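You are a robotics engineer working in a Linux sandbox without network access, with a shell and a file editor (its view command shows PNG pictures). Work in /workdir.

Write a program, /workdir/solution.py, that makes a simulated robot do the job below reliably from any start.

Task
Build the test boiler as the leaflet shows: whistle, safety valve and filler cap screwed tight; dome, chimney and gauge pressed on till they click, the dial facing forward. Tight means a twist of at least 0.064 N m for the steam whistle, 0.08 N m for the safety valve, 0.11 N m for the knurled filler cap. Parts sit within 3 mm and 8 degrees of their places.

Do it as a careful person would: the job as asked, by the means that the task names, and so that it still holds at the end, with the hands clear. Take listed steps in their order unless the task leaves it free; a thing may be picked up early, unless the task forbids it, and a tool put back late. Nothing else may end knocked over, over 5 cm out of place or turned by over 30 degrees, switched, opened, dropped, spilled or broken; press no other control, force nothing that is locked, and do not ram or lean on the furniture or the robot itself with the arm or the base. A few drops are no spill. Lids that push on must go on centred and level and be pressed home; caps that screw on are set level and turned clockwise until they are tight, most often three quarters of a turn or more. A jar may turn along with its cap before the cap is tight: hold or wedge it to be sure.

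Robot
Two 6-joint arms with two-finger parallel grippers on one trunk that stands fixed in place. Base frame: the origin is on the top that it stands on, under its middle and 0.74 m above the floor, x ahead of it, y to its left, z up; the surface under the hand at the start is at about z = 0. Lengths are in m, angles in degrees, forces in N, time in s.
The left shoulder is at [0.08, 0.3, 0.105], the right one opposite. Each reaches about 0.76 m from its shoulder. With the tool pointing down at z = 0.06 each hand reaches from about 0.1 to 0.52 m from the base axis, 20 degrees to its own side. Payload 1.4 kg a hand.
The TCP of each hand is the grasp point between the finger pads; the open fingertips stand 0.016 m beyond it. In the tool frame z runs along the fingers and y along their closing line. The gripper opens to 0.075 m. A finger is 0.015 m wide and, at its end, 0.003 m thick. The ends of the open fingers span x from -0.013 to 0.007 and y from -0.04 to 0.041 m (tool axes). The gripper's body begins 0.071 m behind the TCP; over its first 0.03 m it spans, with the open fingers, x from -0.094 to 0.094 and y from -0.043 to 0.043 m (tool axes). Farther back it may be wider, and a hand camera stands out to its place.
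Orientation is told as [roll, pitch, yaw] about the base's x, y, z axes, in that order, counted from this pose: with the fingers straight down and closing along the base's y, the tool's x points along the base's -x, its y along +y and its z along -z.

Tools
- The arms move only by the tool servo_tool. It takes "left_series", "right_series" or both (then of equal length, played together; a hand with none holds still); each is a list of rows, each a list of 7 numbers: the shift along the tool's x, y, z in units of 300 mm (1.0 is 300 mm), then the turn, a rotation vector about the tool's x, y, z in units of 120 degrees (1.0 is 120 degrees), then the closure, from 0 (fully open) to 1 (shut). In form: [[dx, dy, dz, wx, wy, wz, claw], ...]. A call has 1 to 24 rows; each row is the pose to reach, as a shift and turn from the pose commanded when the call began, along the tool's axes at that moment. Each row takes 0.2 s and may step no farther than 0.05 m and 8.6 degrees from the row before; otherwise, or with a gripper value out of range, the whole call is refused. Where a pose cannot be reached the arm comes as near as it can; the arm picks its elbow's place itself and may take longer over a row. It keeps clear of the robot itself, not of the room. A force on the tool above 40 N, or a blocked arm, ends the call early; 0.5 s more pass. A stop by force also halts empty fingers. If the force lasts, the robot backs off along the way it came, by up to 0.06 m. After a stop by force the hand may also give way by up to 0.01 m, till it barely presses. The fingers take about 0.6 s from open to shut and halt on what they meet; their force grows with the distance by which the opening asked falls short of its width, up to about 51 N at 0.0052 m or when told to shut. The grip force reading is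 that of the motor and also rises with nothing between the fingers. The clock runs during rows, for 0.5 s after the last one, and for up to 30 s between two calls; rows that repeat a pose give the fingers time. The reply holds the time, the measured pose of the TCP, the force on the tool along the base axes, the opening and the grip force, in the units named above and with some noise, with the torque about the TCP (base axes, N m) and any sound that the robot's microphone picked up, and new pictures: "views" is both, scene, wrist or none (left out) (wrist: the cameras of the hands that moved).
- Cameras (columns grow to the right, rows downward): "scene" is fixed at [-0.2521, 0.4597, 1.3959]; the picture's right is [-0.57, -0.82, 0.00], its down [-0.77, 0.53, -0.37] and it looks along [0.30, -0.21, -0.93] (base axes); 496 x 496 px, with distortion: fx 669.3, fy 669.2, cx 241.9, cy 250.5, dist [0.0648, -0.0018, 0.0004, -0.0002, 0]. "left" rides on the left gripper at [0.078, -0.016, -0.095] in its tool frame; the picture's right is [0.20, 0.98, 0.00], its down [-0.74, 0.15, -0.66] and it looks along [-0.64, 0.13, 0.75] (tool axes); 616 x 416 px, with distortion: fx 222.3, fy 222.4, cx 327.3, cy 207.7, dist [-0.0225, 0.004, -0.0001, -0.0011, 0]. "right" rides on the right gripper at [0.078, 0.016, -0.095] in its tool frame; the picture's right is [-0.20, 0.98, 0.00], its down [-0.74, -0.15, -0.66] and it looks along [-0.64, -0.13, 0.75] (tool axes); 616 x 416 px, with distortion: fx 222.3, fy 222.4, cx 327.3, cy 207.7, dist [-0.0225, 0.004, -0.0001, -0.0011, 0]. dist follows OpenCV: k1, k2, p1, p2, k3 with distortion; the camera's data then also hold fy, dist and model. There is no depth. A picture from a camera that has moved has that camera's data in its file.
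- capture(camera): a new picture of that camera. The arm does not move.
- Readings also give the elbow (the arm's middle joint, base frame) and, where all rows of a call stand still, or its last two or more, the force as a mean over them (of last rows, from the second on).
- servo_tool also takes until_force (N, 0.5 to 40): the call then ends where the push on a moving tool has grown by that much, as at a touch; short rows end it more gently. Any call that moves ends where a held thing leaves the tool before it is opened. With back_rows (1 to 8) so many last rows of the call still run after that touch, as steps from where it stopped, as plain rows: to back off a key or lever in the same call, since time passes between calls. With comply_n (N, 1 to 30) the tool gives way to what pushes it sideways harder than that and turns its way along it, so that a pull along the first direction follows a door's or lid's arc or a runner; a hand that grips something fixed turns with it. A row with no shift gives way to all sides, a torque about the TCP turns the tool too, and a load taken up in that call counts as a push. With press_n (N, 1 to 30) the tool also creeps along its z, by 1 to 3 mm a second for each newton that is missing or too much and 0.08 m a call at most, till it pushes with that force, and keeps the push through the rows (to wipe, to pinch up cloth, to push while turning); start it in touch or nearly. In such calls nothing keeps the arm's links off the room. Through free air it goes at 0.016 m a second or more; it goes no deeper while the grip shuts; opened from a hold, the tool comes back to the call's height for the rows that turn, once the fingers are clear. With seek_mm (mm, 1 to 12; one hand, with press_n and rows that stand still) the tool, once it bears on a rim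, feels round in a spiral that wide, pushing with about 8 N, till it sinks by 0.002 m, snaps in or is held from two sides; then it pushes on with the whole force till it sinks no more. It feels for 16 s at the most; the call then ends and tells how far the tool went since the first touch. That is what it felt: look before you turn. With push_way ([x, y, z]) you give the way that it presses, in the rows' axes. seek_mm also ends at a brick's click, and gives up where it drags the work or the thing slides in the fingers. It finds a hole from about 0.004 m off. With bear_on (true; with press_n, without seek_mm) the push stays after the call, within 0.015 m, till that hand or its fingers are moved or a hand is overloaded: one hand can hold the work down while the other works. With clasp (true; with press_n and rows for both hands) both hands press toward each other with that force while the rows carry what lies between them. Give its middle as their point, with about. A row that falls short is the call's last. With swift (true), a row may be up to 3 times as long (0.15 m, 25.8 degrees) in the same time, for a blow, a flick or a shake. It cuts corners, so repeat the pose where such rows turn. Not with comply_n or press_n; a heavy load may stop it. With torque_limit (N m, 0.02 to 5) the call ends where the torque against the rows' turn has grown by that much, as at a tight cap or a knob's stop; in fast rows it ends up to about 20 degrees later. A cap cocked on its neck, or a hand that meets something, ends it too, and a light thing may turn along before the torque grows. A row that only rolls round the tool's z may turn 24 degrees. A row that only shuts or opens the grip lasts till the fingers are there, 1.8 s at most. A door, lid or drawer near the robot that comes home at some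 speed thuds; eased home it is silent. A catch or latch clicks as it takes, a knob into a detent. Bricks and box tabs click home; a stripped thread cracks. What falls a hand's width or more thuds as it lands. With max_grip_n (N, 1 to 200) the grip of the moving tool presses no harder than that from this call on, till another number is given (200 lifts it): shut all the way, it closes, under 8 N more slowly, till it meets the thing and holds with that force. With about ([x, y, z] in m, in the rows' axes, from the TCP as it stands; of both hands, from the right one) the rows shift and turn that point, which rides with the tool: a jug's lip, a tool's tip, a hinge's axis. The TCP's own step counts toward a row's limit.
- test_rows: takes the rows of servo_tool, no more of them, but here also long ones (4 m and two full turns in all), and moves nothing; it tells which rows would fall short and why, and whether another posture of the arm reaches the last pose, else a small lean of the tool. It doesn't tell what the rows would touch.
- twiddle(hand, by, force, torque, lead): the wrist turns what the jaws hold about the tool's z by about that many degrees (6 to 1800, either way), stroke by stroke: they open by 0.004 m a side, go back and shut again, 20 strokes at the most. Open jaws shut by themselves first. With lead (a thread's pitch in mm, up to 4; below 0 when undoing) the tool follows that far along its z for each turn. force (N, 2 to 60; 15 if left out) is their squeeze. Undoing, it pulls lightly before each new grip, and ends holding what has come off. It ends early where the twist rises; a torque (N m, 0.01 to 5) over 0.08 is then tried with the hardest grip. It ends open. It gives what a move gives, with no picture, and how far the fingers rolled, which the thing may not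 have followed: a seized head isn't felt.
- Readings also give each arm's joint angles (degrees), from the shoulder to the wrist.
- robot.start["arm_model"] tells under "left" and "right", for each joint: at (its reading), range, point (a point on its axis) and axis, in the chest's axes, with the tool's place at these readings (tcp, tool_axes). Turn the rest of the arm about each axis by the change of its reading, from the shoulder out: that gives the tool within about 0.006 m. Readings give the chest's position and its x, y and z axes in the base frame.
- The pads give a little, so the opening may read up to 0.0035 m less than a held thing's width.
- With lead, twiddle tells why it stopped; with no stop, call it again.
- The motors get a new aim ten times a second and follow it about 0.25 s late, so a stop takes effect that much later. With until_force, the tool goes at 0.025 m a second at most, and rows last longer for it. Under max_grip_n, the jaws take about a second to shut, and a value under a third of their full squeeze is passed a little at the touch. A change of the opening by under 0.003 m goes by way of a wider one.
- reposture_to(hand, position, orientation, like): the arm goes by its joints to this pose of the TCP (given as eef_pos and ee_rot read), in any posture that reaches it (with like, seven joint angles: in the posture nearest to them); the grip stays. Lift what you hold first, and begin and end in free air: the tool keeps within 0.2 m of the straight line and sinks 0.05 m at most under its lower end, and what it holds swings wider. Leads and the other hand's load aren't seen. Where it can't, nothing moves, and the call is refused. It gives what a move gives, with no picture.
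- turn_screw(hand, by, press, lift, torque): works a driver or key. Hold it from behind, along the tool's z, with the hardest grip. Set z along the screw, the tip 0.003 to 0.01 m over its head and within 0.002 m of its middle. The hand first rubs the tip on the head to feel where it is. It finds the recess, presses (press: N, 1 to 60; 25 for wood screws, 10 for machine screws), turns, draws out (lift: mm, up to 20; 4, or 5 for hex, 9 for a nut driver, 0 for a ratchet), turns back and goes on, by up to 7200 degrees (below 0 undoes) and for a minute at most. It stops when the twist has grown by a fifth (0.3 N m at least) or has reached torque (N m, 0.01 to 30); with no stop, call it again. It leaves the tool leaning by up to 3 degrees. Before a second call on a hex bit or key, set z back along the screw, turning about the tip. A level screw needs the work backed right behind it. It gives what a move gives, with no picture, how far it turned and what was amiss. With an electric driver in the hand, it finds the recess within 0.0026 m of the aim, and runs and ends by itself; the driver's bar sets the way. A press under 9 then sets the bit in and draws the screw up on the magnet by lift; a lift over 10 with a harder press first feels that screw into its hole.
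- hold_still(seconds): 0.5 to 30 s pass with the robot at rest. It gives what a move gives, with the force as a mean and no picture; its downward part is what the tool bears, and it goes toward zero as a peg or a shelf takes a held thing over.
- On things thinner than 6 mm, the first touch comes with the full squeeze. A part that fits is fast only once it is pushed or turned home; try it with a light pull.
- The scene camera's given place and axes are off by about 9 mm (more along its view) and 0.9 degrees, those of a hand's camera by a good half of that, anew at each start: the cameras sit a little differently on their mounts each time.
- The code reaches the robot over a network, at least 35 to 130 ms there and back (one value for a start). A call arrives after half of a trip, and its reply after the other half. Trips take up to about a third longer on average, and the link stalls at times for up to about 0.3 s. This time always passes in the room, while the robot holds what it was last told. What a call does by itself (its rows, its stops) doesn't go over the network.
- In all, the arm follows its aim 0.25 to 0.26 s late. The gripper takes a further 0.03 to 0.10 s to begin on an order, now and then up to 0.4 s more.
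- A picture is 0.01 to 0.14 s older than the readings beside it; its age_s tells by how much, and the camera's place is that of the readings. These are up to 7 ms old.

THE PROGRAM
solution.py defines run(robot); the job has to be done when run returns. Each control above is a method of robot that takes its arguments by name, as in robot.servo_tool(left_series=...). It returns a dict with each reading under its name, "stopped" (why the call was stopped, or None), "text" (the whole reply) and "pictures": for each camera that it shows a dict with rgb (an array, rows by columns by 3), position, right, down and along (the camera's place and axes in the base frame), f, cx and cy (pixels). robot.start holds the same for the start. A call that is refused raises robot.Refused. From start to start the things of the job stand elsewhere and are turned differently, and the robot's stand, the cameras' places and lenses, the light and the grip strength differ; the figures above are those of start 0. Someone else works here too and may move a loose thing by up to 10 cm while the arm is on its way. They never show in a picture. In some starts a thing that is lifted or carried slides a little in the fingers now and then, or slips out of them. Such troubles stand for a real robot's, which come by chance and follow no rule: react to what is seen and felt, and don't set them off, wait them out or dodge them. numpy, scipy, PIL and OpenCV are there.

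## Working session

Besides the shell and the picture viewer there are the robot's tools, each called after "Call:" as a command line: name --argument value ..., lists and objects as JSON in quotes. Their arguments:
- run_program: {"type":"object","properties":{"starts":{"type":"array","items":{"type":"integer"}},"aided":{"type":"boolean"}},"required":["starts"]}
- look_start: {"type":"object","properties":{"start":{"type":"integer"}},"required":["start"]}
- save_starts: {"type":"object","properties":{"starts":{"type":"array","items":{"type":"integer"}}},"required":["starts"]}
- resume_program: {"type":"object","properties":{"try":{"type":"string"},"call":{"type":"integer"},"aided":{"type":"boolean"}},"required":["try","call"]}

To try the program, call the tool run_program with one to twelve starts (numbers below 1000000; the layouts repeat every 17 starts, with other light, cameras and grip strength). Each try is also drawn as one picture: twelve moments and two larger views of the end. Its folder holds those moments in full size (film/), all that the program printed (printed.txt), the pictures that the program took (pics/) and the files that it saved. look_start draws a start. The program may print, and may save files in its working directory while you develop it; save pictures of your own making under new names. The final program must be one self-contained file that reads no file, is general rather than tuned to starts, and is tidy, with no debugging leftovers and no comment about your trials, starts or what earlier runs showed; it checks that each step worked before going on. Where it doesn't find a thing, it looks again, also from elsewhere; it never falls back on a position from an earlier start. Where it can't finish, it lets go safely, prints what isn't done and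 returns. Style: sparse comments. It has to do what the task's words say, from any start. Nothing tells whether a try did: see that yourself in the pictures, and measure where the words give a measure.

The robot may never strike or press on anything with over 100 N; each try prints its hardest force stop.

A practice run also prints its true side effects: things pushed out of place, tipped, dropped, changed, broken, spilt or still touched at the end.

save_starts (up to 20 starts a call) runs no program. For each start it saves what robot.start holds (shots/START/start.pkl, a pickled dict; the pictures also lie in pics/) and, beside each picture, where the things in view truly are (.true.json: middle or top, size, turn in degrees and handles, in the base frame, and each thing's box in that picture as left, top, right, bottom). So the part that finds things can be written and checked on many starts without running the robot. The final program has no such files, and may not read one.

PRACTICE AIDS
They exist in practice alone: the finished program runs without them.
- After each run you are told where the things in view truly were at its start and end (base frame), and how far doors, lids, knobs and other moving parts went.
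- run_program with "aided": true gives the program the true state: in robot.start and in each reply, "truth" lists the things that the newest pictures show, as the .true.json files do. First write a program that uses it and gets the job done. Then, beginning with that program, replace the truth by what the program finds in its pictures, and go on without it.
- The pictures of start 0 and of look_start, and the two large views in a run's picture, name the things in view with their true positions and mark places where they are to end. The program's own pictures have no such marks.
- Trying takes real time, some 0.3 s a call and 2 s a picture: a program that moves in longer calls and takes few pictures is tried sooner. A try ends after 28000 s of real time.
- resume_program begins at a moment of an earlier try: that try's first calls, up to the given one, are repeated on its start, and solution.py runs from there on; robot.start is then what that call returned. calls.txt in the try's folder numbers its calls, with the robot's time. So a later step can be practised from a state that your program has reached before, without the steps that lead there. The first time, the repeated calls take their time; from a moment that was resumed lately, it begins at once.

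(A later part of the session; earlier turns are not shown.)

```bash
cd /workdir; cat src/d_arm.py
```

```text
# ---------------------------------------------------------------- arms

FULL_GAP = 75 * MM
DRAG = np.array([.55, .9, 1.1, 1.1, 1., .95]) * DEG
STIFFNESS = np.array([80, 80, 80, 10, 10, 10])
BACKLASH, SPARE = .2 * DEG, 4 * DEG
FOLDED = np.array([0, -15, 65, 85, 90, 0]) * DEG
# Doubts on: joint offsets, sag, backlash, two terms of eccentricity, the base, the tool and a local remainder.
ARM_DOUBT = np.r_[[.03] * 6, [.08] * 6, [.003] * 6, [.008] * 12, spread(9, .5), spread(5, 1), spread(.7, .18)]
LOCAL = slice(42, 48)


class Chain:
    def __init__(self, start, name):
        model, chest = start['arm_model'][name], np.array(start['chest position'])
        self.real = norm(np.array(model['axis'])) > .5
        self.zero, self.limits = (np.array(model[key])[self.real] * DEG for key in ('at', 'range'))
        self.points = np.array(model['point'])[self.real] + chest
        self.axes = unit(np.array(model['axis'])[self.real])
        self.tool = pose(Rotation.from_matrix(np.array(model['tool_axes']).T).as_matrix(), model['tcp'] + chest)

    def links(self, q):
        T, frames = EYE, []
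        for point, axis, angle in zip(self.points, self.axes, q - self.zero):
            R = cv2.Rodrigues(axis * angle)[0]
            T = T @ pose(R, point - R @ point)
            frames.append(T)
        return np.array(frames)

    def rods(self, q):
        """Foot, upper arm, forearm and hand, each as two ends and a radius."""
        frames, foot = self.links(q), self.points[0] * [1, 1, 0]
        joints = [apply(frames[k], self.points[k + 1]) for k in range(3)] + [(frames[-1] @ self.tool)[:3, 3]]
        return [(foot + [0, -.073, .042], foot + [0, .073, .042], .045), *zip(joints, joints[1:], (.05, .05, .08))]

    def forward(self, q):
        """The tool's pose and its Jacobian along the tool's own axes."""
        frames = self.links(q)
        T = frames[-1] @ self.tool
        axes = np.einsum('nij,nj->ni', frames[:, :3, :3], self.axes)
        levers = T[:3, 3] - np.einsum('nij,nj->ni', frames[:, :3, :3], self.points) - frames[:, :3, 3]
        return T, np.c_[np.cross(axes, levers) @ T[:3, :3], axes @ T[:3, :3]].T

    def inverse(self, goal, q, margin=0.):
        """Joint angles near q that reach the goal, or None."""
        low, high = (self.limits + [margin, -margin]).T
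        scale, last = np.array([1, 1, 1, .2, .2, .2]), np.inf
        for _ in range(40):
            T, J = self.forward(q)
            error, J = between(T, goal) * scale, J * scale[:, None]
            if norm(error) < 1e-5 and (low <= q).all() and (q <= high).all():
                return q
            if abs(norm(error) - last) < 1e-3 * norm(error):
                break
            last = norm(error)
            step = np.linalg.solve(J.T @ J + 1e-5 * np.eye(6), J.T @ error)
            q = np.clip(q + step * min(1, .4 / (abs(step).max() + 1e-12)), low, high)
        return None


class Arm:
    """One arm with its hand and camera. `pose` is where the tool truly is, as far as the filter knows."""

    def __init__(self, robot, world, name):
        self.robot, self.world, self.name = robot, world, name
        self.chain, self.outward = Chain(robot.start, name), 1 if name == 'left' else -1
        self.errors = np.zeros(len(ARM_DOUBT))
        self.slot = world.enter(self, ARM_DOUBT)
        self.q = np.array(robot.start[name + '_joint angles'])[self.chain.real] * DEG
        self.slack, self.way, self.drag = np.zeros(6), np.zeros(6), DRAG.copy()
        self.drag_cov = np.tile(np.diag([.1, .2]) ** 2 * DEG ** 2, (6, 1, 1))
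        self.load, self.held, self.push, self.astray, self.heard = None, 0., np.zeros(3), False, ''
        self.read(robot.start)
        self.aim, self.opening = self.q.copy(), self.gap
        self.picture = Picture(robot.start['pictures'][name])
        self.camera = Thing(world, 'camera', inv(self.chain.forward(self.q)[0]) @ self.picture.given, spread(5, .35), self)
        raised = (self.stance(0, reach, height, lean * DEG)
                  for reach in (.15, .2, .27, .36) for height, lean in ((.1, 0), (.15, 0), (.19, 15), (.24, 30)))
        self.cruising = [q for q in map(self.posture, raised) if q is not None]

    def read(self, reply):
        R = Rotation.from_euler('xyz', reply[self.name + '_ee_rot'], degrees=True).as_matrix()
        rough = np.array(reply[self.name + '_joint angles'])[self.chain.real] * DEG
        T, J = self.chain.forward(rough)
        weight = 1 / spread(.04, .04)
        miss = between(T, pose(R, reply[self.name + '_eef_pos']) @ DOWN)
        rows = np.vstack([J * weight[:, None], np.eye(6) / (.15 * DEG)])
        q = rough + np.linalg.lstsq(rows, np.r_[miss * weight, np.zeros(6)], rcond=None)[0]
        self.drift(norm(q - self.q))
        self.reply, self.q, self.gap = reply, q, reply[self.name + '_finger_gap']
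        self.force, self.moment = (np.array(reply[self.name + key]) for key in ('_wrist_force', '_moment'))
        self.heard += ''.join(line for line in reply.get('text', '').splitlines() if line.startswith('heard'))

    def drift(self, travel):
        """The local remainder of the arm's error fades as the joints move."""
        keep = np.exp(-travel / (50 * DEG))
        i = np.arange(self.slot.start, self.slot.stop)[LOCAL]
        self.errors[LOCAL] *= keep
        self.world.cov[i] *= keep
        self.world.cov[:, i] *= keep
        self.world.cov[i, i] += (1 - keep ** 2) * ARM_DOUBT[LOCAL] ** 2

    def nudge(self, error):
        self.errors += error

    def causes(self, q, slack):
        T, J = self.chain.forward(q)
        up = T[2, :3]
        return np.array([np.ones(6), up @ J[:3] + np.cross([-.044, 0, -.15], up) @ J[3:], slack, np.sin(q), np.cos(q)])

    def bent(self, q, slack):
        T, J = self.chain.forward(q + (self.errors[:30].reshape(5, 6) * self.causes(q, slack)).sum(0))
        return twist(self.errors[30:36]) @ T @ twist(self.errors[36:42] + self.errors[LOCAL]), J

    @property
    def pose(self):
        return self.bent(self.q, self.slack)[0]

    def jacobian(self):
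        T, J = self.bent(self.q, self.slack)
        A = np.zeros((6, len(self.world.cov)))
        A[:, self.slot] = np.hstack([*(J * c for c in self.causes(self.q, self.slack)), adjoint(inv(T)), np.eye(6), np.eye(6)])
        return A

    def solve(self, goal, q, slack=None, margin=1.5 * DEG):
        """Joint readings near q at which the tool truly is at the goal, or None."""
        for leeway in (-10 * DEG, -10 * DEG, margin):
            flaw = inv(self.bent(q, self.slack if slack is None else slack)[0]) @ self.chain.forward(q)[0]
            q = self.chain.inverse(goal @ flaw, q, leeway)
            if q is None:
                break
        return q

    def posture(self, goal, spare=SPARE):
        """Joint readings for a goal anywhere, with some travel to spare, or None."""
        away = goal[:3, 3] + [-.044, 0, -.15] @ goal[:3, :3].T - self.chain.points[0]
        bearing = np.arctan2(away[1], away[0])
        side = np.sign(self.chain.axes[0, 2])
        q = np.array([side * bearing, 10 * DEG, 110 * DEG, 60 * DEG, 90 * DEG, side * wrap(bearing - heading(goal))])
        return self.solve(goal, q, np.zeros(6), spare) if abs(q[5]) < 135 * DEG and norm(away) < .62 else None

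    def need(self, goal, near=None):
        q = self.solve(goal, self.q if near is None else near, np.zeros(6))
        if q is None:
            raise Trouble(f'the {self.name} arm cannot reach its goal')
        return q

    def line(self, goals, pace=1.):
        """Joint path along straight lines through the goals; it may cut corners that are out of reach."""
        here, path = self.pose, [self.q]
        for goal in goals:
            step = between(here, goal)
            count = int(max(norm(step[:3]) / .03, norm(step[3:]) / (6 * DEG)) / pace) + 1
            for k in range(1, count + 1):
                q = self.solve(here @ twist(step * k / count), path[-1])
                path += [] if q is None else [q]
            here = goal
        if q is None:
            raise Trouble(f'the {self.name} arm cannot reach its goal')
        return path[1:]

    def series(self, aims):
        origin, claw = self.chain.forward(self.aim)[0], float(np.clip(1 - self.opening / FULL_GAP, 0, 1))
        rows = [np.zeros(6)]
        for aim in aims:
            row = between(origin, self.chain.forward(aim)[0])
            if norm(row[3:] - rows[-1][3:]) > np.pi:
                row[3:] -= 2 * np.pi * unit(row[3:])
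            rows.append(row)
        return {self.name + '_series': [[*map(float, row / spread(300, 120)), claw] for row in rows[1:]]}

    def allows(self, path):
        """Asks the robot whether it would follow the path without meeting itself."""
        pick = np.unique(np.linspace(0, len(path) - 1, 24).round().astype(int))
        return 'fall short:' not in self.robot.test_rows(**self.series([path[i] for i in pick]))['text']

    def send(self, aims, **options):
        """Plays joint aims as rows, cut into allowed steps and calls."""
        rows, waiting = [self.aim], [np.clip(aim, *(self.chain.limits + [.3 * DEG, -.3 * DEG]).T) for aim in aims]
        while waiting:
            step = between(self.chain.forward(rows[-1])[0], self.chain.forward(waiting[0])[0])
            if norm(step[:3]) < .048 and norm(step[3:]) < 8.3 * DEG:
                rows.append(waiting.pop(0))
            else:
                waiting.insert(0, (rows[-1] + waiting[0]) / 2)
        while len(rows) > 1:
            turned = np.cumsum(abs(np.diff(rows[:25], axis=0)).sum(1))
            count = 24 if np.ptp(rows[:25], axis=0).sum() < 2 else max(1, int((turned < 2).sum()))
            self.read(self.robot.servo_tool(**self.series(rows[1:count + 1]), **options))
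            rows = rows[min(count, len(rows) - 1):]
            self.aim = rows[0]
            if self.reply['stopped'] or 'as far as the arm can' in self.reply['text']:
                self.lose_aim()
                dbg(self, 'STOP', extra(self.reply))  #DBG
                raise Stopped(f'the {self.name} arm was stopped')
            if self.load and self.gap < self.held - 5 * MM:
                raise Stopped(f'the {self.load.name} has slipped')

    def lose_aim(self):
        self.aim, self.astray = self.q.copy(), True
        self.drag_cov[:, 0, :] = self.drag_cov[:, :, 0] = 0
        self.drag_cov[:, 0, 0] = (3 * self.drag) ** 2

    def strain(self, q):
        """How far the joints must be led to give the force `push` at the load."""
        if not self.push.any():
            return np.zeros(6)
        T, J = self.bent(q, self.slack)
        force, point = self.push @ T[:3, :3], apply(self.load.local, self.load.shape.bounds.mean(0))
        return (force @ J[:3] + np.cross(point, force) @ J[3:]) / STIFFNESS

    def drive(self, path, rest=2, free=True):
        """Follows a joint path, leading each joint by its friction; free moves also teach that friction."""
        q, slack, aims = self.q, self.slack, []
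        lead, way = .6 * np.clip(self.aim - self.strain(q) - q, -self.drag, self.drag), np.zeros(6)
        for target in path:
            moving = abs(target - q) > .02 * DEG
            way = np.where(moving, np.sign(target - q), way)
            lead = np.where(moving, way * self.drag, lead)
            slack = np.clip(slack + (target - q) * moving / BACKLASH, -1, 1)
            q = np.where(moving, target, q)
            aims.append(q + lead + self.strain(q))
        before = self.q
        self.send(aims + aims[-1:] * rest)
        self.slack = np.clip(self.slack + (self.q - before) / BACKLASH, -1, 1) if len(path) == 1 else slack
        if free:
            self.learn(way, way != 0, norm(self.q - before), .25 * DEG)

    def learn(self, way, moved, travel, noise):
        """Updates each joint's friction, and the aim that the motors are taken to hold."""
        self.aim, lag = self.aim.copy(), self.aim - self.strain(self.q) - self.q
        for j, cov in enumerate(self.drag_cov):
            cov += np.eye(2) * (.025 * DEG + .002 * travel) ** 2
            if moved[j]:
                h = np.array([1, -way[j]])
                gain = cov @ h / (h @ cov @ h + noise ** 2)
                offset, more = gain * (way[j] * self.drag[j] - lag[j])
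                self.aim[j] += offset
                self.drag[j] = np.clip(self.drag[j] + more, .5 * DRAG[j], 2 * DRAG[j])
                cov -= np.outer(gain, h @ cov)

    def dither(self, q):
        """Rocks the joints about q with a fading swing, which leaves them there in spite of their friction."""
        J = self.chain.forward(q)[1]
        sways = [np.array([1, a, b, c, d, 1]) * self.drag for a in (1, -1) for b in (1, -1) for c in (1, -1) for d in (1, -1)]
        sway = min(sways, key=lambda s: norm(J[:3] @ s))
        swings = np.repeat(np.linspace(1.7, .3, 11) * (-1) ** np.arange(11), 2)
        middle = q + self.strain(q)
        self.send([middle + swing * sway for swing in swings] + [middle])
        self.slack, self.astray = np.zeros(6), False
        self.learn(np.zeros(6), np.ones(6), 0, .07 * DEG)

    def follow(self, path, free=True):
        last = path[-2] if len(path) > 1 else self.q
        if abs(path[-1] - last).max() > 1.5 * DEG:
            path = [*path[:-1], last + .8 * (path[-1] - last), path[-1]]
        self.drive(path, free=free)

    def move(self, *goals, pace=1., free=True):
        self.follow(self.line(goals, pace), free)

    def miss(self, goal):
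        error = between(self.pose, goal)
        return max(norm(error[:3]), norm(error[3:]) * .06)

    def settle(self, goal, within):
        if self.miss(goal) > 3 * MM:
            self.move(goal)
        if self.miss(goal) > within:
            self.dither(self.need(goal))

    def grip(self, opening, force=200):
        self.opening = opening
        self.send([self.aim] * 3, max_grip_n=force)

    def fingers(self):
        return Shape(finger_solids(self.gap / MM))

    def calibrate(self):
        """Finds the camera's place on the hand from the fingers in its picture."""
        self.picture.hidden[305:] = True
        fingers = Thing(self.world, 'fingers', EYE, spread(.1, .05), self)
        fingers.shape = self.fingers()
        return self.world.spot(self.picture, self.camera, fingers)

    def look(self, *things):
        """Takes a picture and fits these things in it, the largest first."""
        self.picture = Picture(self.robot.capture(camera=self.name)['pictures'][self.name])
        self.picture.hidden[305:] = True
        self.extras = [(self.fingers(), inv(self.camera.local))]
        return [self.spot(thing) for thing in things]

    def spot(self, thing):
        return self.world.spot(self.picture, self.camera, thing, self.extras)

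    def orient(self, thing):
        """Finds which way a fitting's hexagon faces in the last picture."""
        start, yaws, scores = thing.local, np.arange(6) * 10 * DEG, []
        for yaw in yaws:
            thing.local = start @ turn(z=yaw)
            scores.append(self.world.match(self.picture, self.camera, thing, self.extras).score)
        thing.local = start
        thing.spin(np.angle(np.exp(6j * yaws) @ scores) / 6)
        dbg(self, 'orient', np.array(scores), vec(between(start, thing.local))[5])  #DBG

    def stance(self, bearing, reach, height, lean=0., roll=0.):
        """A tool pose over the table, told from the arm's foot; with lean the fingers point outward."""
        place = shift(*self.chain.points[0, :2]) @ turn(z=bearing) @ shift(reach, 0, height)
        return place @ turn(y=-lean) @ turn(z=roll) @ DOWN
```

```bash
cd /workdir; cat src/e_space.py src/f_parts.py
```

```text
# ---------------------------------------------------------------- free space

PALM = np.vstack([skin([box('', (-94, 40), (-43, 43), (-71, -130)), box('', (40, 96), (-43, 43), (-78, -130))], 16),
                  skin([cone('', 60, (-160, -290), (-44, 0), sides=8)], 50)])
# The left hand as balls (x, y, z, radius), for keeping clear of the robot itself.
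BALLS = np.array([[85, -20, -142, 17], [-34, -5, -177, 33], [-53, 25, -59, 39], [-69, -40, -66, 25], [4, 41, -1, 3],
                  [3, -38, 3, 5], [-4, 52, -62, 14], [-8, -40, -57, 24]]) * MM
MAST = np.array([[.021, 0, 0], [-.072, 0, .3]])
SELF_MARGIN, WAY_MARGIN = 8 * MM, 16 * MM
SIDESTEPS = [twist(sign * step) for step in np.diag(spread((5, 2, 5), 3))[:5] for sign in (1, -1)]


def gap_to_rod(points, a, b):
    t = np.clip((points - a) @ (b - a) / ((b - a) @ (b - a)), 0, 1)
    return norm(points - a - t[:, None] * (b - a))


class Space:
    """The room that a hand has, at one opening and with what it carries, among the things as they now stand."""

    def __init__(self, arm, gap, load=None, without=(), extra=()):
        self.arm = arm
        self.cloud = np.vstack([skin(finger_solids(gap / MM), 7), PALM])
        if load:
            self.cloud = np.vstack([self.cloud, apply(load.local, load.hull.points[::4])])
        things = [(t.hull, t.pose) for t in arm.world.things.values() if t is not load and t not in without]
        self.blocks = [(hull, inv(T)) for hull, T in things + list(extra)]
        self.balls = BALLS[:, :3] * [1, arm.outward, 1]
        self.rods = [(*MAST, .032), *arm.other.chain.rods(FOLDED)]

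    def own_room(self, q):
        chain = self.arm.chain
        balls = apply(chain.forward(q)[0], self.balls)
        return min((gap_to_rod(balls, a, b) - r - BALLS[:, 3]).min() for a, b, r in chain.rods(q)[:2] + self.rods)

    def room_at(self, T):
        cloud = apply(T, self.cloud)
        room = min(cloud[:, 2].min(), .04)
        for hull, back in self.blocks:
            points = apply(back, cloud)
            near = ((points > hull.bounds[0] - room) & (points < hull.bounds[1] + room)).all(1)
            if near.any():
                room = min(room, hull.distance(points[near]).min())
        return room

    def leg(self, a, b):
        step = between(self.arm.chain.forward(a)[0], self.arm.chain.forward(b)[0])
        count = int(max(norm(step[:3]) / .025, norm(step[3:]) / (6 * DEG), abs(b - a).max() / (6 * DEG))) + 1
        return [a + (b - a) * k / count for k in range(1, count + 1)]

    def passable(self, path, ends):
        """Near its ends a way may be as tight as they are; farther off it must keep the full margin."""
        for q in path:
            T = self.arm.bent(q, np.zeros(6))[0]
            far = [norm(T[:3, 3] - at) for at, _, _ in ends]
            if self.own_room(q) < min(SELF_MARGIN, *(own + .05 * d - MM for d, (_, _, own) in zip(far, ends))):
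                return False
            if self.room_at(T) < min(WAY_MARGIN, *(room + .15 * d - MM for d, (_, room, _) in zip(far, ends))):
                return False
        return True

    def end(self, q):
        T = self.arm.bent(q, np.zeros(6))[0]
        return T[:3, 3], self.room_at(T), self.own_room(q)

    def exit(self, start, q, wanted=20 * MM):
        """Tool poses that lead from a tight place out to free room, straight up if that will do, and the joints there."""
        least, own = min(self.room_at(start), 4 * MM) - MM, min(self.own_room(q), SELF_MARGIN) - MM
        spare = min(SPARE, abs(q[:, None] - self.arm.chain.limits).min() - .3 * DEG)
        queue, seen, best, best_room = [(0., 0, [start], q)], set(), ([start], q), -np.inf
        while queue and len(seen) < 600 and best_room < wanted:
            _, _, path, q = heapq.heappop(queue)
            T = path[-1]
            key = tuple((between(start, T) / spread((3, 1.5, 3), 2)).round())
            if key in seen:
                continue
            seen.add(key)
            room = self.room_at(T)
            q = self.arm.solve(T, q, np.zeros(6), spare) if room > least else None
            if q is None or self.own_room(q) < own:
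                continue
            if room > best_room + .5 * MM:
                best, best_room = (path, q), room
            for k, U in enumerate([above(T, 5 * MM)] + [T @ step for step in SIDESTEPS]):
                aside = norm((U - start)[:2, 3]) + .06 * norm(between(start, U)[3:])
                heapq.heappush(queue, (.3 * aside - U[2, 3] - 2 * room, 20 * len(seen) + k, path + [U], q))
        return best

    def route(self, goal, straight=True):
        """A clear joint path from where the arm is, straight or by way of raised postures."""
        arm, start = self.arm, self.arm.q
        ends, known = [self.end(start), self.end(goal)], {}

        def clear(a, b):
            key = a.tobytes() + b.tobytes()
            if key not in known:
                known[key] = self.passable([a + (b - a) * t for t in fractions(2 * len(self.leg(a, b)))], ends)
            return known[key]

        def raised(t):
            middle = start + (goal - start) * t
            return [np.r_[middle[0], q[1:5], middle[5]] for q in arm.cruising]

        ways = [[]] * straight + [[v] for t in (0, .25, .5, .75, 1) for v in raised(t)]
        ways += [[v, w] for v in raised(0) for w in raised(1)]
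        ways.sort(key=lambda way: norm(np.diff([start, *way, goal], axis=0) * [1, 1, 1, .6, .6, .3]).sum())
        for way in ways:
            legs = list(zip([start, *way], [*way, goal]))
            if all(clear(a, b) for a, b in legs):
                path = [q for a, b in legs for q in self.leg(a, b) + [b]][:-1]
                if arm.allows(path):
                    return path
        raise Trouble(f'the {arm.name} arm finds no way to its goal')


def fractions(count):
    """Even steps from 0 to 1, in an order that meets an obstacle early."""
    return sorted(np.arange(1, count + 1) / count, key=lambda t: (t * count * .618034) % 1)


# ---------------------------------------------------------------- the parts and how to hold them

FINGER_TIP = 16 * MM
ALL_ROUND = range(0, 360, 15)
ANY = np.inf
TURNS = 4


def above(T, height):
    return shift(z=height) @ T


def level(T):
    return shift(*T[:3, 3]) @ turn(z=heading(T))


class Side:
    """A way to close the jaws on a part: their yaw, its width there, and whether they set it upright and turn it."""

    def __init__(self, yaw, width, rights=True, turns=True):
        self.yaw, self.width, self.rights = yaw * DEG, width * MM, rights
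        self.play = spread((ANY, .3, ANY), (.4 if rights else ANY, ANY, .4 if turns else ANY))


class Foot:
    """The half size of a part that lies between lips, how far inside them to aim, and the pitch that clears the far one."""

    def __init__(self, half, leeway, pitch):
        self.half, self.leeway, self.pitch = np.array(half) * MM, np.array(leeway) * MM, pitch


class Part:
    """Where a part belongs, how deep it engages, and the ways to hold it."""

    def __init__(self, name, base, seat, depth, hold, sides, spins, leans=(0, 10, -10, 20, -20, 30), banks=(0,),
                 bite=7, force=200, weight=0., torque=None, pitch=0., clicks=False, foot=None):
        self.name, self.base, self.seat, self.depth = name, base, shift(*np.array(seat) * MM), depth * MM
        self.spins, self.force, self.weight, self.torque, self.clicks = spins, force, weight, torque, clicks
        self.round, self.release = len(spins) > 2, (10 if torque else 7) * MM
        self.tilts = sorted(((lean, bank) for lean in leans for bank in banks), key=norm)
        self.hold, self.bite, self.sides, self.foot = hold, bite * MM, sides, foot
        self.lead, self.thread = pitch * MM / (2 * np.pi), TURNS * pitch * MM
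        self.free = 8 * MM - self.thread if torque else 5 * MM

    def contact(self, side, bank):
        return shift(z=self.hold * MM) @ turn(z=side.yaw) @ turn(x=bank * DEG) @ DOWN

    def grasp(self, contact, lean=0):
        return contact @ turn(y=lean * DEG) @ shift(z=self.bite - FINGER_TIP)


def both(yaw, width, **more):
    return [Side(yaw, width, **more), Side(yaw + 180, width, **more)]


def fitting(name, hold, width, **more):
    sides = [Side(yaw, width, turns=False) for yaw in ALL_ROUND]
    return Part(name, 'barrel', (STUDS[name][0], 0, BUSH_Z), STUDS[name][2], hold, sides, ALL_ROUND, **more)


PARTS = [
    Part('burner', 'firebox', (WORKS_X, 0, PLATE_Z), 4.6, 16, both(90, 54) + both(0, 30), (0, 180), force=25,
         foot=Foot((27, 15), (3, 3), 5)),
    Part('barrel', 'firebox', (WORKS_X, 0, CRADLE_Z), 6.8, AXIS_Z, both(0, 56, rights=False), (0,), (0, 10, -10, 20, -20),
         (0, 10, -10, 18, -18), bite=11, weight=6., foot=Foot((86, 22), (7, 4), 3)),
    fitting('whistle', 24, 12, torque=.064, pitch=1.),
    fitting('valve', 24, 14, torque=.08, pitch=1.25),
    fitting('cap', 14, 22, torque=.11, pitch=1.5, force=40),
    fitting('dome', 13, 29.6, clicks=True),
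    fitting('chimney', 22, 21.6, clicks=True),
    Part('gauge', 'firebox', (*POST_AT, COLLAR_Z), 8, 29.1, both(0, 12) + both(90, 31, rights=False), (0,),
         banks=(0, 12, -12, 24, -24, 30, -30), bite=5, clicks=True)]


class Plan:
    def __init__(self, arm, side, contact, grasp, spin):
        self.arm, self.side, self.contact, self.grasp, self.spin = arm, side, contact, grasp, spin


def ease(space, goals, enough, spare=SPARE):
    """From 0 to 1, how freely the hand stands at all of the goals; 0 if it cannot."""
    worst = 1.
    for goal in goals:
        q = space.arm.posture(goal, spare)
        if q is None:
            return 0.
        limits = space.arm.chain.limits
        worst = min(worst, (space.own_room(q) - SELF_MARGIN) / .02, (space.room_at(goal) - 1.5 * MM) / enough,
                    min(q[5] - limits[5, 0], limits[5, 1] - q[5]) / (25 * DEG))
        if worst < -.2:
            return 0.
    return worst if worst > .1 else .1 * np.exp(10 * (worst - .1))


def opening_for(width):
    return min(width + 18 * MM, FULL_GAP)


def choose(arms, part, thing, seat):
    """The easiest way to take the thing and set it on the seat with one grasp, or None."""
    best, best_value, spaces = None, 0., {}

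    def space(arm, gap, *without):
        key = arm.name, gap
        if key not in spaces:
            spaces[key] = Space(arm, gap, without=[thing])
        return spaces[key]

    for lean, bank in part.tilts:
        worth = 1 / (1 + np.hypot(lean, bank) / 25)
        for arm in arms:
            setting = {}
            for side in part.sides:
                if bank and side.rights:
                    continue
                contact, width = part.contact(side, bank), side.width
                grasp = part.grasp(contact, lean)
                if worth <= best_value:
                    return best
                at = level(thing.pose) @ grasp
                taking = ease(space(arm, opening_for(width)), [at, above(at, 15 * MM)], 8 * MM)
                if taking * worth <= best_value:
                    continue
                for spin in part.spins:
                    goal = seat @ turn(z=spin * DEG) @ grasp
                    key = round(heading(goal) / DEG) % 360 if part.round else (spin, side)
                    if key not in setting:
                        goals = [above(goal, part.depth + 6 * MM), goal]
                        goals += [seat @ turn(z=(spin + t) * DEG) @ part.grasp(contact) for t in (-25, 25) if part.torque]
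                        setting[key] = ease(space(arm, width + part.release), goals, 2 * MM if part.name == 'burner' else 6 * MM)
                    straight = 1 - .1 * abs(wrap(heading(goal) - bearing(arm, goal))) - .03 * abs(wrap(heading(at) - bearing(arm, at)))
                    value = min(taking, setting[key]) * worth * straight
                    if value > best_value:
                        best, best_value = Plan(arm, side, contact, grasp, spin * DEG), value
    return best


def bearing(arm, T):
    return np.arctan2(*(T[:3, 3] - arm.chain.points[0])[1::-1])
```

```bash
cd /workdir; cat src/h_step.py src/i_job.py
```

```text
# ---------------------------------------------------------------- one part, from where it stands to its seat

# Where to try next after landing on the rim, along the tool's x and y: the camera is least sure along x.
PROBES = np.array([(0, 0), (0, 0), (.8, 0), (-.8, 0), (0, .7), (0, -.7), (1.5, .4), (-1.5, -.4), (0, 1.5), (0, -1.5),
                   (-1.2, .8), (1.2, -.8), (0, 0)]) * MM
SLIDE = spread((2.5, .15, 4), (.3, 4, .5))
SHOVE = spread((8, 8, .3), (.1, .1, 8))


class Step:
    def __init__(self, job, part, plan):
        self.job, self.world, self.part = job, job.world, part
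        self.thing, self.base = job.things[part.name], job.things[part.base]
        self.arm, self.grasp, self.contact, self.spin = plan.arm, plan.grasp, plan.contact, plan.spin
        self.side, self.width = plan.side, plan.side.width

    def seat(self):
        return self.base.pose @ self.part.seat @ turn(z=self.spin)

    def target(self, height, aside=(0, 0)):
        """The tool's pose that puts the held thing this high over its seat."""
        tool = above(self.seat(), height) @ inv(self.thing.local)
        return shift(*(level(tool)[:2, :2] @ aside)) @ tool

    def offset(self):
        return between(self.seat(), self.thing.pose)

    def look(self):
        fits = self.arm.look(*self.job.works, self.thing)
        dbg(self, 'look', fs(fits), 'off', vec(self.offset()), tru(self), 'hand', vec(untwist(self.thing.local @ self.grasp)) if self.arm.load else '')  #DBG
        return fits

    def approach(self, goal, look):
        """Enters a tight place by the way that leads out of it, correcting by sight."""
        arm, start = self.arm, goal()
        way, q = Space(arm, arm.gap, arm.load).exit(start, arm.need(start, arm.posture(start, 1.5 * DEG)))
        self.job.travel(arm, q)
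        for stretch in (way[-2:2:-1], way[2::-1]):
            if stretch:
                look()
                arm.move(*(goal() @ inv(start) @ T for T in stretch))

    # ---- taking

    def taking(self):
        return level(self.thing.pose) @ self.grasp

    def sight(self):
        fit, = self.arm.look(self.thing)
        dbg(self, 'sight', fs([fit]), vec(between(self.arm.pose, self.taking())), tru(self))  #DBG
        if not fit.good:
            raise Trouble(f'the {self.part.name} is not where it was')

    def fetch(self):
        arm, thing = self.arm, self.thing
        arm.grip(opening_for(self.width))
        thing.jolt = doubts(SHOVE)
        self.approach(self.taking, self.sight)
        self.sight()
        if self.part.torque:
            self.orient()
        if arm.miss(self.taking()) > 1.5 * MM:
            arm.settle(self.taking(), 1.5 * MM)
            self.sight()
        arm.grip(0, self.part.force)
        if abs(arm.gap - self.width) > 5 * MM:
            arm.grip(opening_for(self.width))
            raise Trouble(f'the {self.part.name} is not between the fingers')
        self.home = level(thing.pose)
        thing.attach(arm)
        arm.load, arm.held, thing.jolt = thing, arm.gap, None
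        thing.loosen(np.where(self.side.play < ANY, spread(3, 2.5), spread(.3, .5)), self.contact)
        self.world.assume(arm, thing, inv(self.grasp) @ self.contact, self.side.play, self.contact)
        fits = arm.look(thing)
        dbg(self, 'held', fs(fits), vec(untwist(thing.local @ self.grasp)), tru(self), 'swell %.3f' % thing.swell.value)  #DBG
        thing.jolt, thing.steady = doubts(SLIDE, self.contact), True
        arm.push = np.array([0, 0, self.part.weight])
        self.job.leave(arm)

    def orient(self):
        before = self.thing.local
        self.arm.orient(self.thing)
        change = inv(self.thing.local) @ before
        self.grasp, self.contact = change @ self.grasp, change @ self.contact
        self.spin -= heading(change)

    def let_go(self):
        arm, thing = self.arm, self.thing
        if arm.push.any():
            arm.push = np.zeros(3)
            arm.drive([arm.q], free=False)
        thing.attach(self.base)
        thing.loosen(spread(.5, .7))
        thing.jolt, thing.steady, thing.ground = doubts(spread(3, 3)), False, 'wood'
        arm.load = None
        arm.grip(min(self.width + self.part.release, FULL_GAP))

    def put_back(self):
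        arm, thing = self.arm, self.thing
        self.job.leave(arm)
        self.approach(lambda: above(self.home, 3 * MM) @ inv(thing.local), lambda: None)
        arm.push = np.zeros(3)
        arm.move(above(self.home, -MM) @ inv(thing.local), pace=.1, free=False)
        thing.attach(None)
        arm.load, thing.steady = None, False
        thing.loosen(spread(2, 2))
        arm.grip(opening_for(self.width))

    def fix(self):
        """Takes in that the part sits in its seat."""
        self.thing.jolt = None
        self.thing.forget(self.part.seat @ turn(z=self.spin), spread((.4, .4, .15), (.1, .1, .2)), self.base)

    # ---- finding the seat

    def align(self, joints, within):
        """Brings the held thing to where these joint angles would have it."""
        arm = self.arm
        for _ in range(3):
            if arm.miss(arm.bent(joints(), np.zeros(6))[0]) > 3 * MM:
                arm.follow([joints()], free=False)
            arm.dither(joints())
            self.look()
            off = between(self.thing.pose, arm.bent(joints(), np.zeros(6))[0] @ self.thing.local)
            dbg(self, 'align', vec(off))  #DBG
            if norm(off[:2]) < within:
                return

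    def dip(self, aside, over, within):
        """Lowers the part on to the seat's rim by the shoulder alone, so that no other joint's friction turns it aside."""
        arm = self.arm

        def joints(height):
            q = arm.need(self.target(self.part.depth, aside))
            T, J = arm.bent(q, arm.slack)
            return q + np.eye(6)[1] * height / (T[2, :3] @ (J[:3, 1] + np.cross(J[3:, 1], self.thing.local[:3, 3])))

        self.align(lambda: joints(over), within)
        fall = joints(-6.5 * MM) - joints(over)
        arm.drive([arm.q + fall * k / 6 for k in range(1, 7)], free=False)
        dbg(self, 'dipped', np.array(aside) / MM, vec(self.offset()), arm.reply[arm.name + '_eef_pos'], arm.heard)  #DBG
        arm.look()  #DBG
        dbg(self, 'true', tru(self))  #DBG
        return self.offset()[2] - self.part.depth

    def lift(self, height):
        self.arm.move(above(self.arm.pose, height - self.offset()[2]), pace=.2, free=False)

    def sound(self):
        """Stands the part on the rim, beside its seat: the touch tells the depth that one camera cannot."""
        depth = self.part.depth
        for _ in range(2):
            felt = self.dip(np.array([4, 4] if self.part.foot else [0, 4.5]) * MM, 5 * MM, 1.2 * MM)
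            self.thing.loosen_depth(self.arm.camera)
            self.world.assume(self.base, self.thing, above(self.part.seat @ turn(z=self.spin), depth - .5 * MM),
                              spread((ANY, ANY, .4), ANY))
            dbg(self, 'sounded', vec(self.offset()), tru(self))  #DBG
            touch = self.arm.q
            self.lift(depth + 4 * MM)
            if abs(felt) < 4 * MM:
                break
        return touch

    def bring(self):
        self.approach(lambda: self.target(self.part.depth + 6 * MM), self.look)
        self.look()

    def sunk(self, touch):
        """How far the held thing is below where it was at these joint angles."""
        return (self.arm.bent(touch, self.arm.slack)[0] @ self.thing.local)[2, 3] - self.thing.pose[2, 3]

    def enter(self):
        """Lowers the fitting till it sinks farther than where it stood on the top of its stud."""
        self.bring()
        touches = [self.sound()]
        for aside in PROBES:
            self.dip(aside, 3 * MM, .4 * MM)
            dbg(self, 'sunk', np.array([self.sunk(t) for t in touches]) / MM)  #DBG
            if max(map(self.sunk, touches)) > .4 * self.part.free:
                return
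            touches.append(self.arm.q)
            self.lift(self.part.depth + 3 * MM)
        raise Trouble(f'the {self.part.name} does not go on its stud')

    # ---- parts that lie in their seats

    def tipped(self, corner, roll, pitch, height, inside):
        """The tool's pose with one corner of the foot lowest, at these fractions of the lips' height and the leeway."""
        foot = self.part.foot
        pivot = shift(*corner * foot.half)
        tilt = pivot @ turn(x=-corner[1] * roll * DEG) @ turn(y=corner[0] * pitch * foot.pitch * DEG) @ inv(pivot)
        return self.seat() @ shift(*(-corner * inside * foot.leeway), height * self.part.depth) @ tilt @ inv(self.thing.local)

    def tip_in(self):
        """Puts a corner in first and slides it to the lips, which then guide the rest."""
        arm, space = self.arm, Space(self.arm, self.arm.gap, without=[self.thing])
        ways = [(np.array([x, y]), roll) for x in (1, -1) for y in (1, -1) for roll in (10, 7)]
        corner, roll = max(ways, key=lambda way: way[1] * ease(space, [self.tipped(*way, 1, z, 1) for z in (.3, 2.3)], 6 * MM))
        dbg(self, 'corner', corner, roll)  #DBG
        if self.part.weight:
            self.approach(lambda: self.tipped(corner, roll, 1, 2, 1), self.look)
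        else:
            arm.move(self.tipped(corner, roll, 1, 1.6, 1), pace=.4, free=False)
        self.look()
        arm.move(*(self.tipped(corner, roll, 1, z, 1) for z in (1.3, .4)), pace=.1, free=False)
        dbg(self, 'corner in', vec(self.offset()))  #DBG
        arm.move(*(self.tipped(corner, roll, pitch, .4, (-1, 1)) for pitch in (1, 0)), pace=.07, free=False)
        dbg(self, 'edge in', vec(self.offset()))  #DBG
        arm.move(self.tipped(corner, roll, 0, .4, (0, -.8)), pace=.07, free=False)
        dbg(self, 'side', vec(self.offset()))  #DBG
        arm.push[:2] = self.part.weight / 2 * corner[1] * self.seat()[:2, 1]
        arm.move(*(self.tipped(corner, 0, 0, z, (0, -.4)) for z in (.3, -.15)), pace=.1, free=False)
        dbg(self, 'level', vec(self.offset()))  #DBG
        arm.push[:2] = 0
        arm.move(self.target(-1.5 * MM), pace=.1, free=False)

    def lies_home(self):
        off = self.offset()
        return (abs(off[:2]) < self.part.foot.leeway + 2 * MM).all() and \
            off[2] + abs(off[[4, 3]]) @ self.part.foot.half < .65 * self.part.depth

    def lay(self):
        for _ in range(4):
            if not self.part.weight:
                self.bring()
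                self.sound()
            self.tip_in()
            self.look()
            if self.lies_home():
                break
            self.lift(self.part.depth + 6 * MM)
        self.let_go()
        self.job.leave(self.arm)
        self.fix()
        self.thing.jolt = doubts(spread(3, 4))
        fit = self.look()[-1]
        if not fit.good or fit.jolted and not self.lies_home():
            raise Trouble(f'the {self.part.name} does not lie in its seat')
        self.thing.jolt = None

    # ---- fittings

    def astride(self, yaw, height):
        """The tool's pose around the fitting as it stands on its stud."""
        return self.base.pose @ self.part.seat @ shift(z=height) @ turn(z=yaw) @ self.grasp

    def arc(self, start, end, height):
        return [self.astride(yaw, height) for yaw in np.linspace(start, end, int(abs(end - start) / (7.5 * DEG)) + 2)[1:]]

    def sweep(self):
        """The ends of the widest stroke that the hand has room for."""
        space = Space(self.arm, self.width + self.part.release, without=[self.thing])
        ends = [self.spin, self.spin]
        for _ in range(12):
            for k, step in enumerate((-10 * DEG, 10 * DEG)):
                goals = [self.astride(ends[k] + 1.5 * step, height) for height in (0, 5 * MM)]
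                if ends[1] - ends[0] < 155 * DEG and ease(space, goals, MM, 2 * DEG) > .04:
                    ends[k] += step
        return ends

    def stroke(self, angle):
        """Turns the fitting clockwise about its stud and tells the twist that is left at the end."""
        axis, start = self.base.pose @ self.part.seat, self.arm.pose
        turns = np.linspace(0, -angle, int(angle / (7.5 * DEG)) + 2)[1:]
        self.arm.move(*(axis @ shift(z=t * self.part.lead) @ turn(z=t) @ inv(axis) @ start for t in turns), pace=1.3, free=False)
        return self.arm.moment[2]

    def screw(self):
        """Turns stroke by stroke, till the fingers have twice slipped on it with ample twist."""
        arm, thing = self.arm, self.thing
        self.enter()
        arm.move(self.target(self.part.thread - 1.5 * MM), pace=.06, free=False)
        if self.grasp[2, 2] > -.995:
            self.let_go()
        self.grasp = self.part.grasp(self.contact)
        (low, high), yaw, turned, twists, firm = self.sweep(), self.spin, 0., [], 0
        dbg(self, 'sweep', round(low / DEG), round(yaw / DEG), round(high / DEG))  #DBG
        while firm < 2:
            if turned > 7 * 2 * np.pi:
                raise Trouble(f'the {self.part.name} does not come tight')
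            height = max(self.part.thread - turned * self.part.lead, 0)
            if not arm.load:
                thing.local = self.part.seat @ shift(z=height)
                wanted = 0 if firm else TURNS * 2 * np.pi - turned
                start, yaw = yaw, min(low + max(wanted, 0) + 45 * DEG, high)
                arm.move(*self.arc(start, yaw, height), pace=1.3)
                if len(twists) in (0, 1, 2, 5):
                    fits = arm.look(*self.job.works)
                    dbg(self, 'back', fs(fits), vec(between(arm.pose, self.astride(yaw, height))), tru(self))  #DBG
                arm.settle(self.astride(yaw, height), 2 * MM)
                arm.grip(0, self.part.force)
                if abs(arm.gap - self.width) > 5 * MM:
                    raise Trouble(f'the {self.part.name} has come off its stud')
            twists.append(self.stroke(yaw - low))
            turned, yaw = turned + yaw - low, low
            firm = firm + 1 if twists[-1] - min(np.median(twists[:5]), .08) > 1.35 * self.part.torque else 0
            dbg(self, 'stroke', round(turned / DEG), arm.moment, ((arm.aim - arm.q) / DEG).round(2)[5], firm, extra(arm.reply))  #DBG
            self.let_go() if arm.load else arm.grip(self.width + self.part.release)
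        self.fix()
        self.job.leave(arm)

    def press(self):
        """Pushes ever harder till the part clicks."""
        arm, arm.heard = self.arm, ''
        self.enter()
        for lead in np.arange(2, 16, 2) * MM:
            if 'snap' in arm.heard or 'click' in arm.heard:
                self.let_go()
                self.fix()
                self.job.leave(arm)
                return
            arm.move(self.target(-lead), pace=.06, free=False)
            dbg(self, 'press', vec(self.offset()), arm.moment, arm.heard)  #DBG
        raise Trouble(f'the {self.part.name} does not click')

    def carry_out(self):
        self.fetch()
        save(self.arm.robot, (self.job, self), self.thing.name + '_held')  #DBG
        if self.part.torque:
            self.screw()
        elif self.part.clicks:
            self.press()
        else:
            self.lay()
        if self.part.name == 'barrel':
            self.job.works.append(self.thing)
        self.look()  #DBG
        truly(self.arm.robot, self.thing.name, self.base.name)  #DBG
        save(self.arm.robot, (self.job, self), self.thing.name + '_done')  #DBG


# ---------------------------------------------------------------- the job

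class Job:
    def __init__(self, robot):
        self.robot, self.world = robot, World()
        self.things, self.works, self.working = self.world.things, [], None
        self.arms = [Arm(robot, self.world, name) for name in ('left', 'right')]
        for arm, other in zip(self.arms, self.arms[::-1]):
            arm.other = other
            arm.calibrate()

    def leave(self, arm):
        """Draws the hand out to free room."""
        for _ in range(4):
            try:
                way = Space(arm, arm.gap, arm.load).exit(arm.pose, arm.q)[0][1:]
                if way:
                    arm.move(*way, free=False)
                if arm.astray:
                    arm.dither(arm.q)
                return
            except Stopped:
                continue
        raise Trouble(f'the {arm.name} hand cannot get clear')

    def travel(self, arm, q):
        if self.working not in (None, arm):
            self.park()
        self.working = arm
        for straight in (True, False):
            try:
                arm.follow(Space(arm, arm.gap, arm.load).route(q, straight))
                dbg(arm, 'travelled', ((q - arm.q) / DEG).round(1))  #DBG
                return
            except Stopped:
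                self.leave(arm)
        raise Trouble(f'the {arm.name} arm is held up on its way')

    def park(self):
        self.leave(self.working)
        self.travel(self.working, FOLDED)

    def survey(self):
        for arm in self.arms:
            for bearing, reach, roll in ((0, .19, 80), (0, .17, 0), (-55, .19, 0)):
                self.travel(arm, arm.posture(arm.stance(bearing * DEG * arm.outward, reach, .15, 0, roll * DEG * arm.outward)))
                arm.look()

    def plan(self, part):
        plan = choose(self.arms, part, self.things[part.name], self.things[part.base].pose @ part.seat)
        if plan is None:
            raise Trouble(f'no arm can take the {part.name} to its place')
        return Step(self, part, plan)
```

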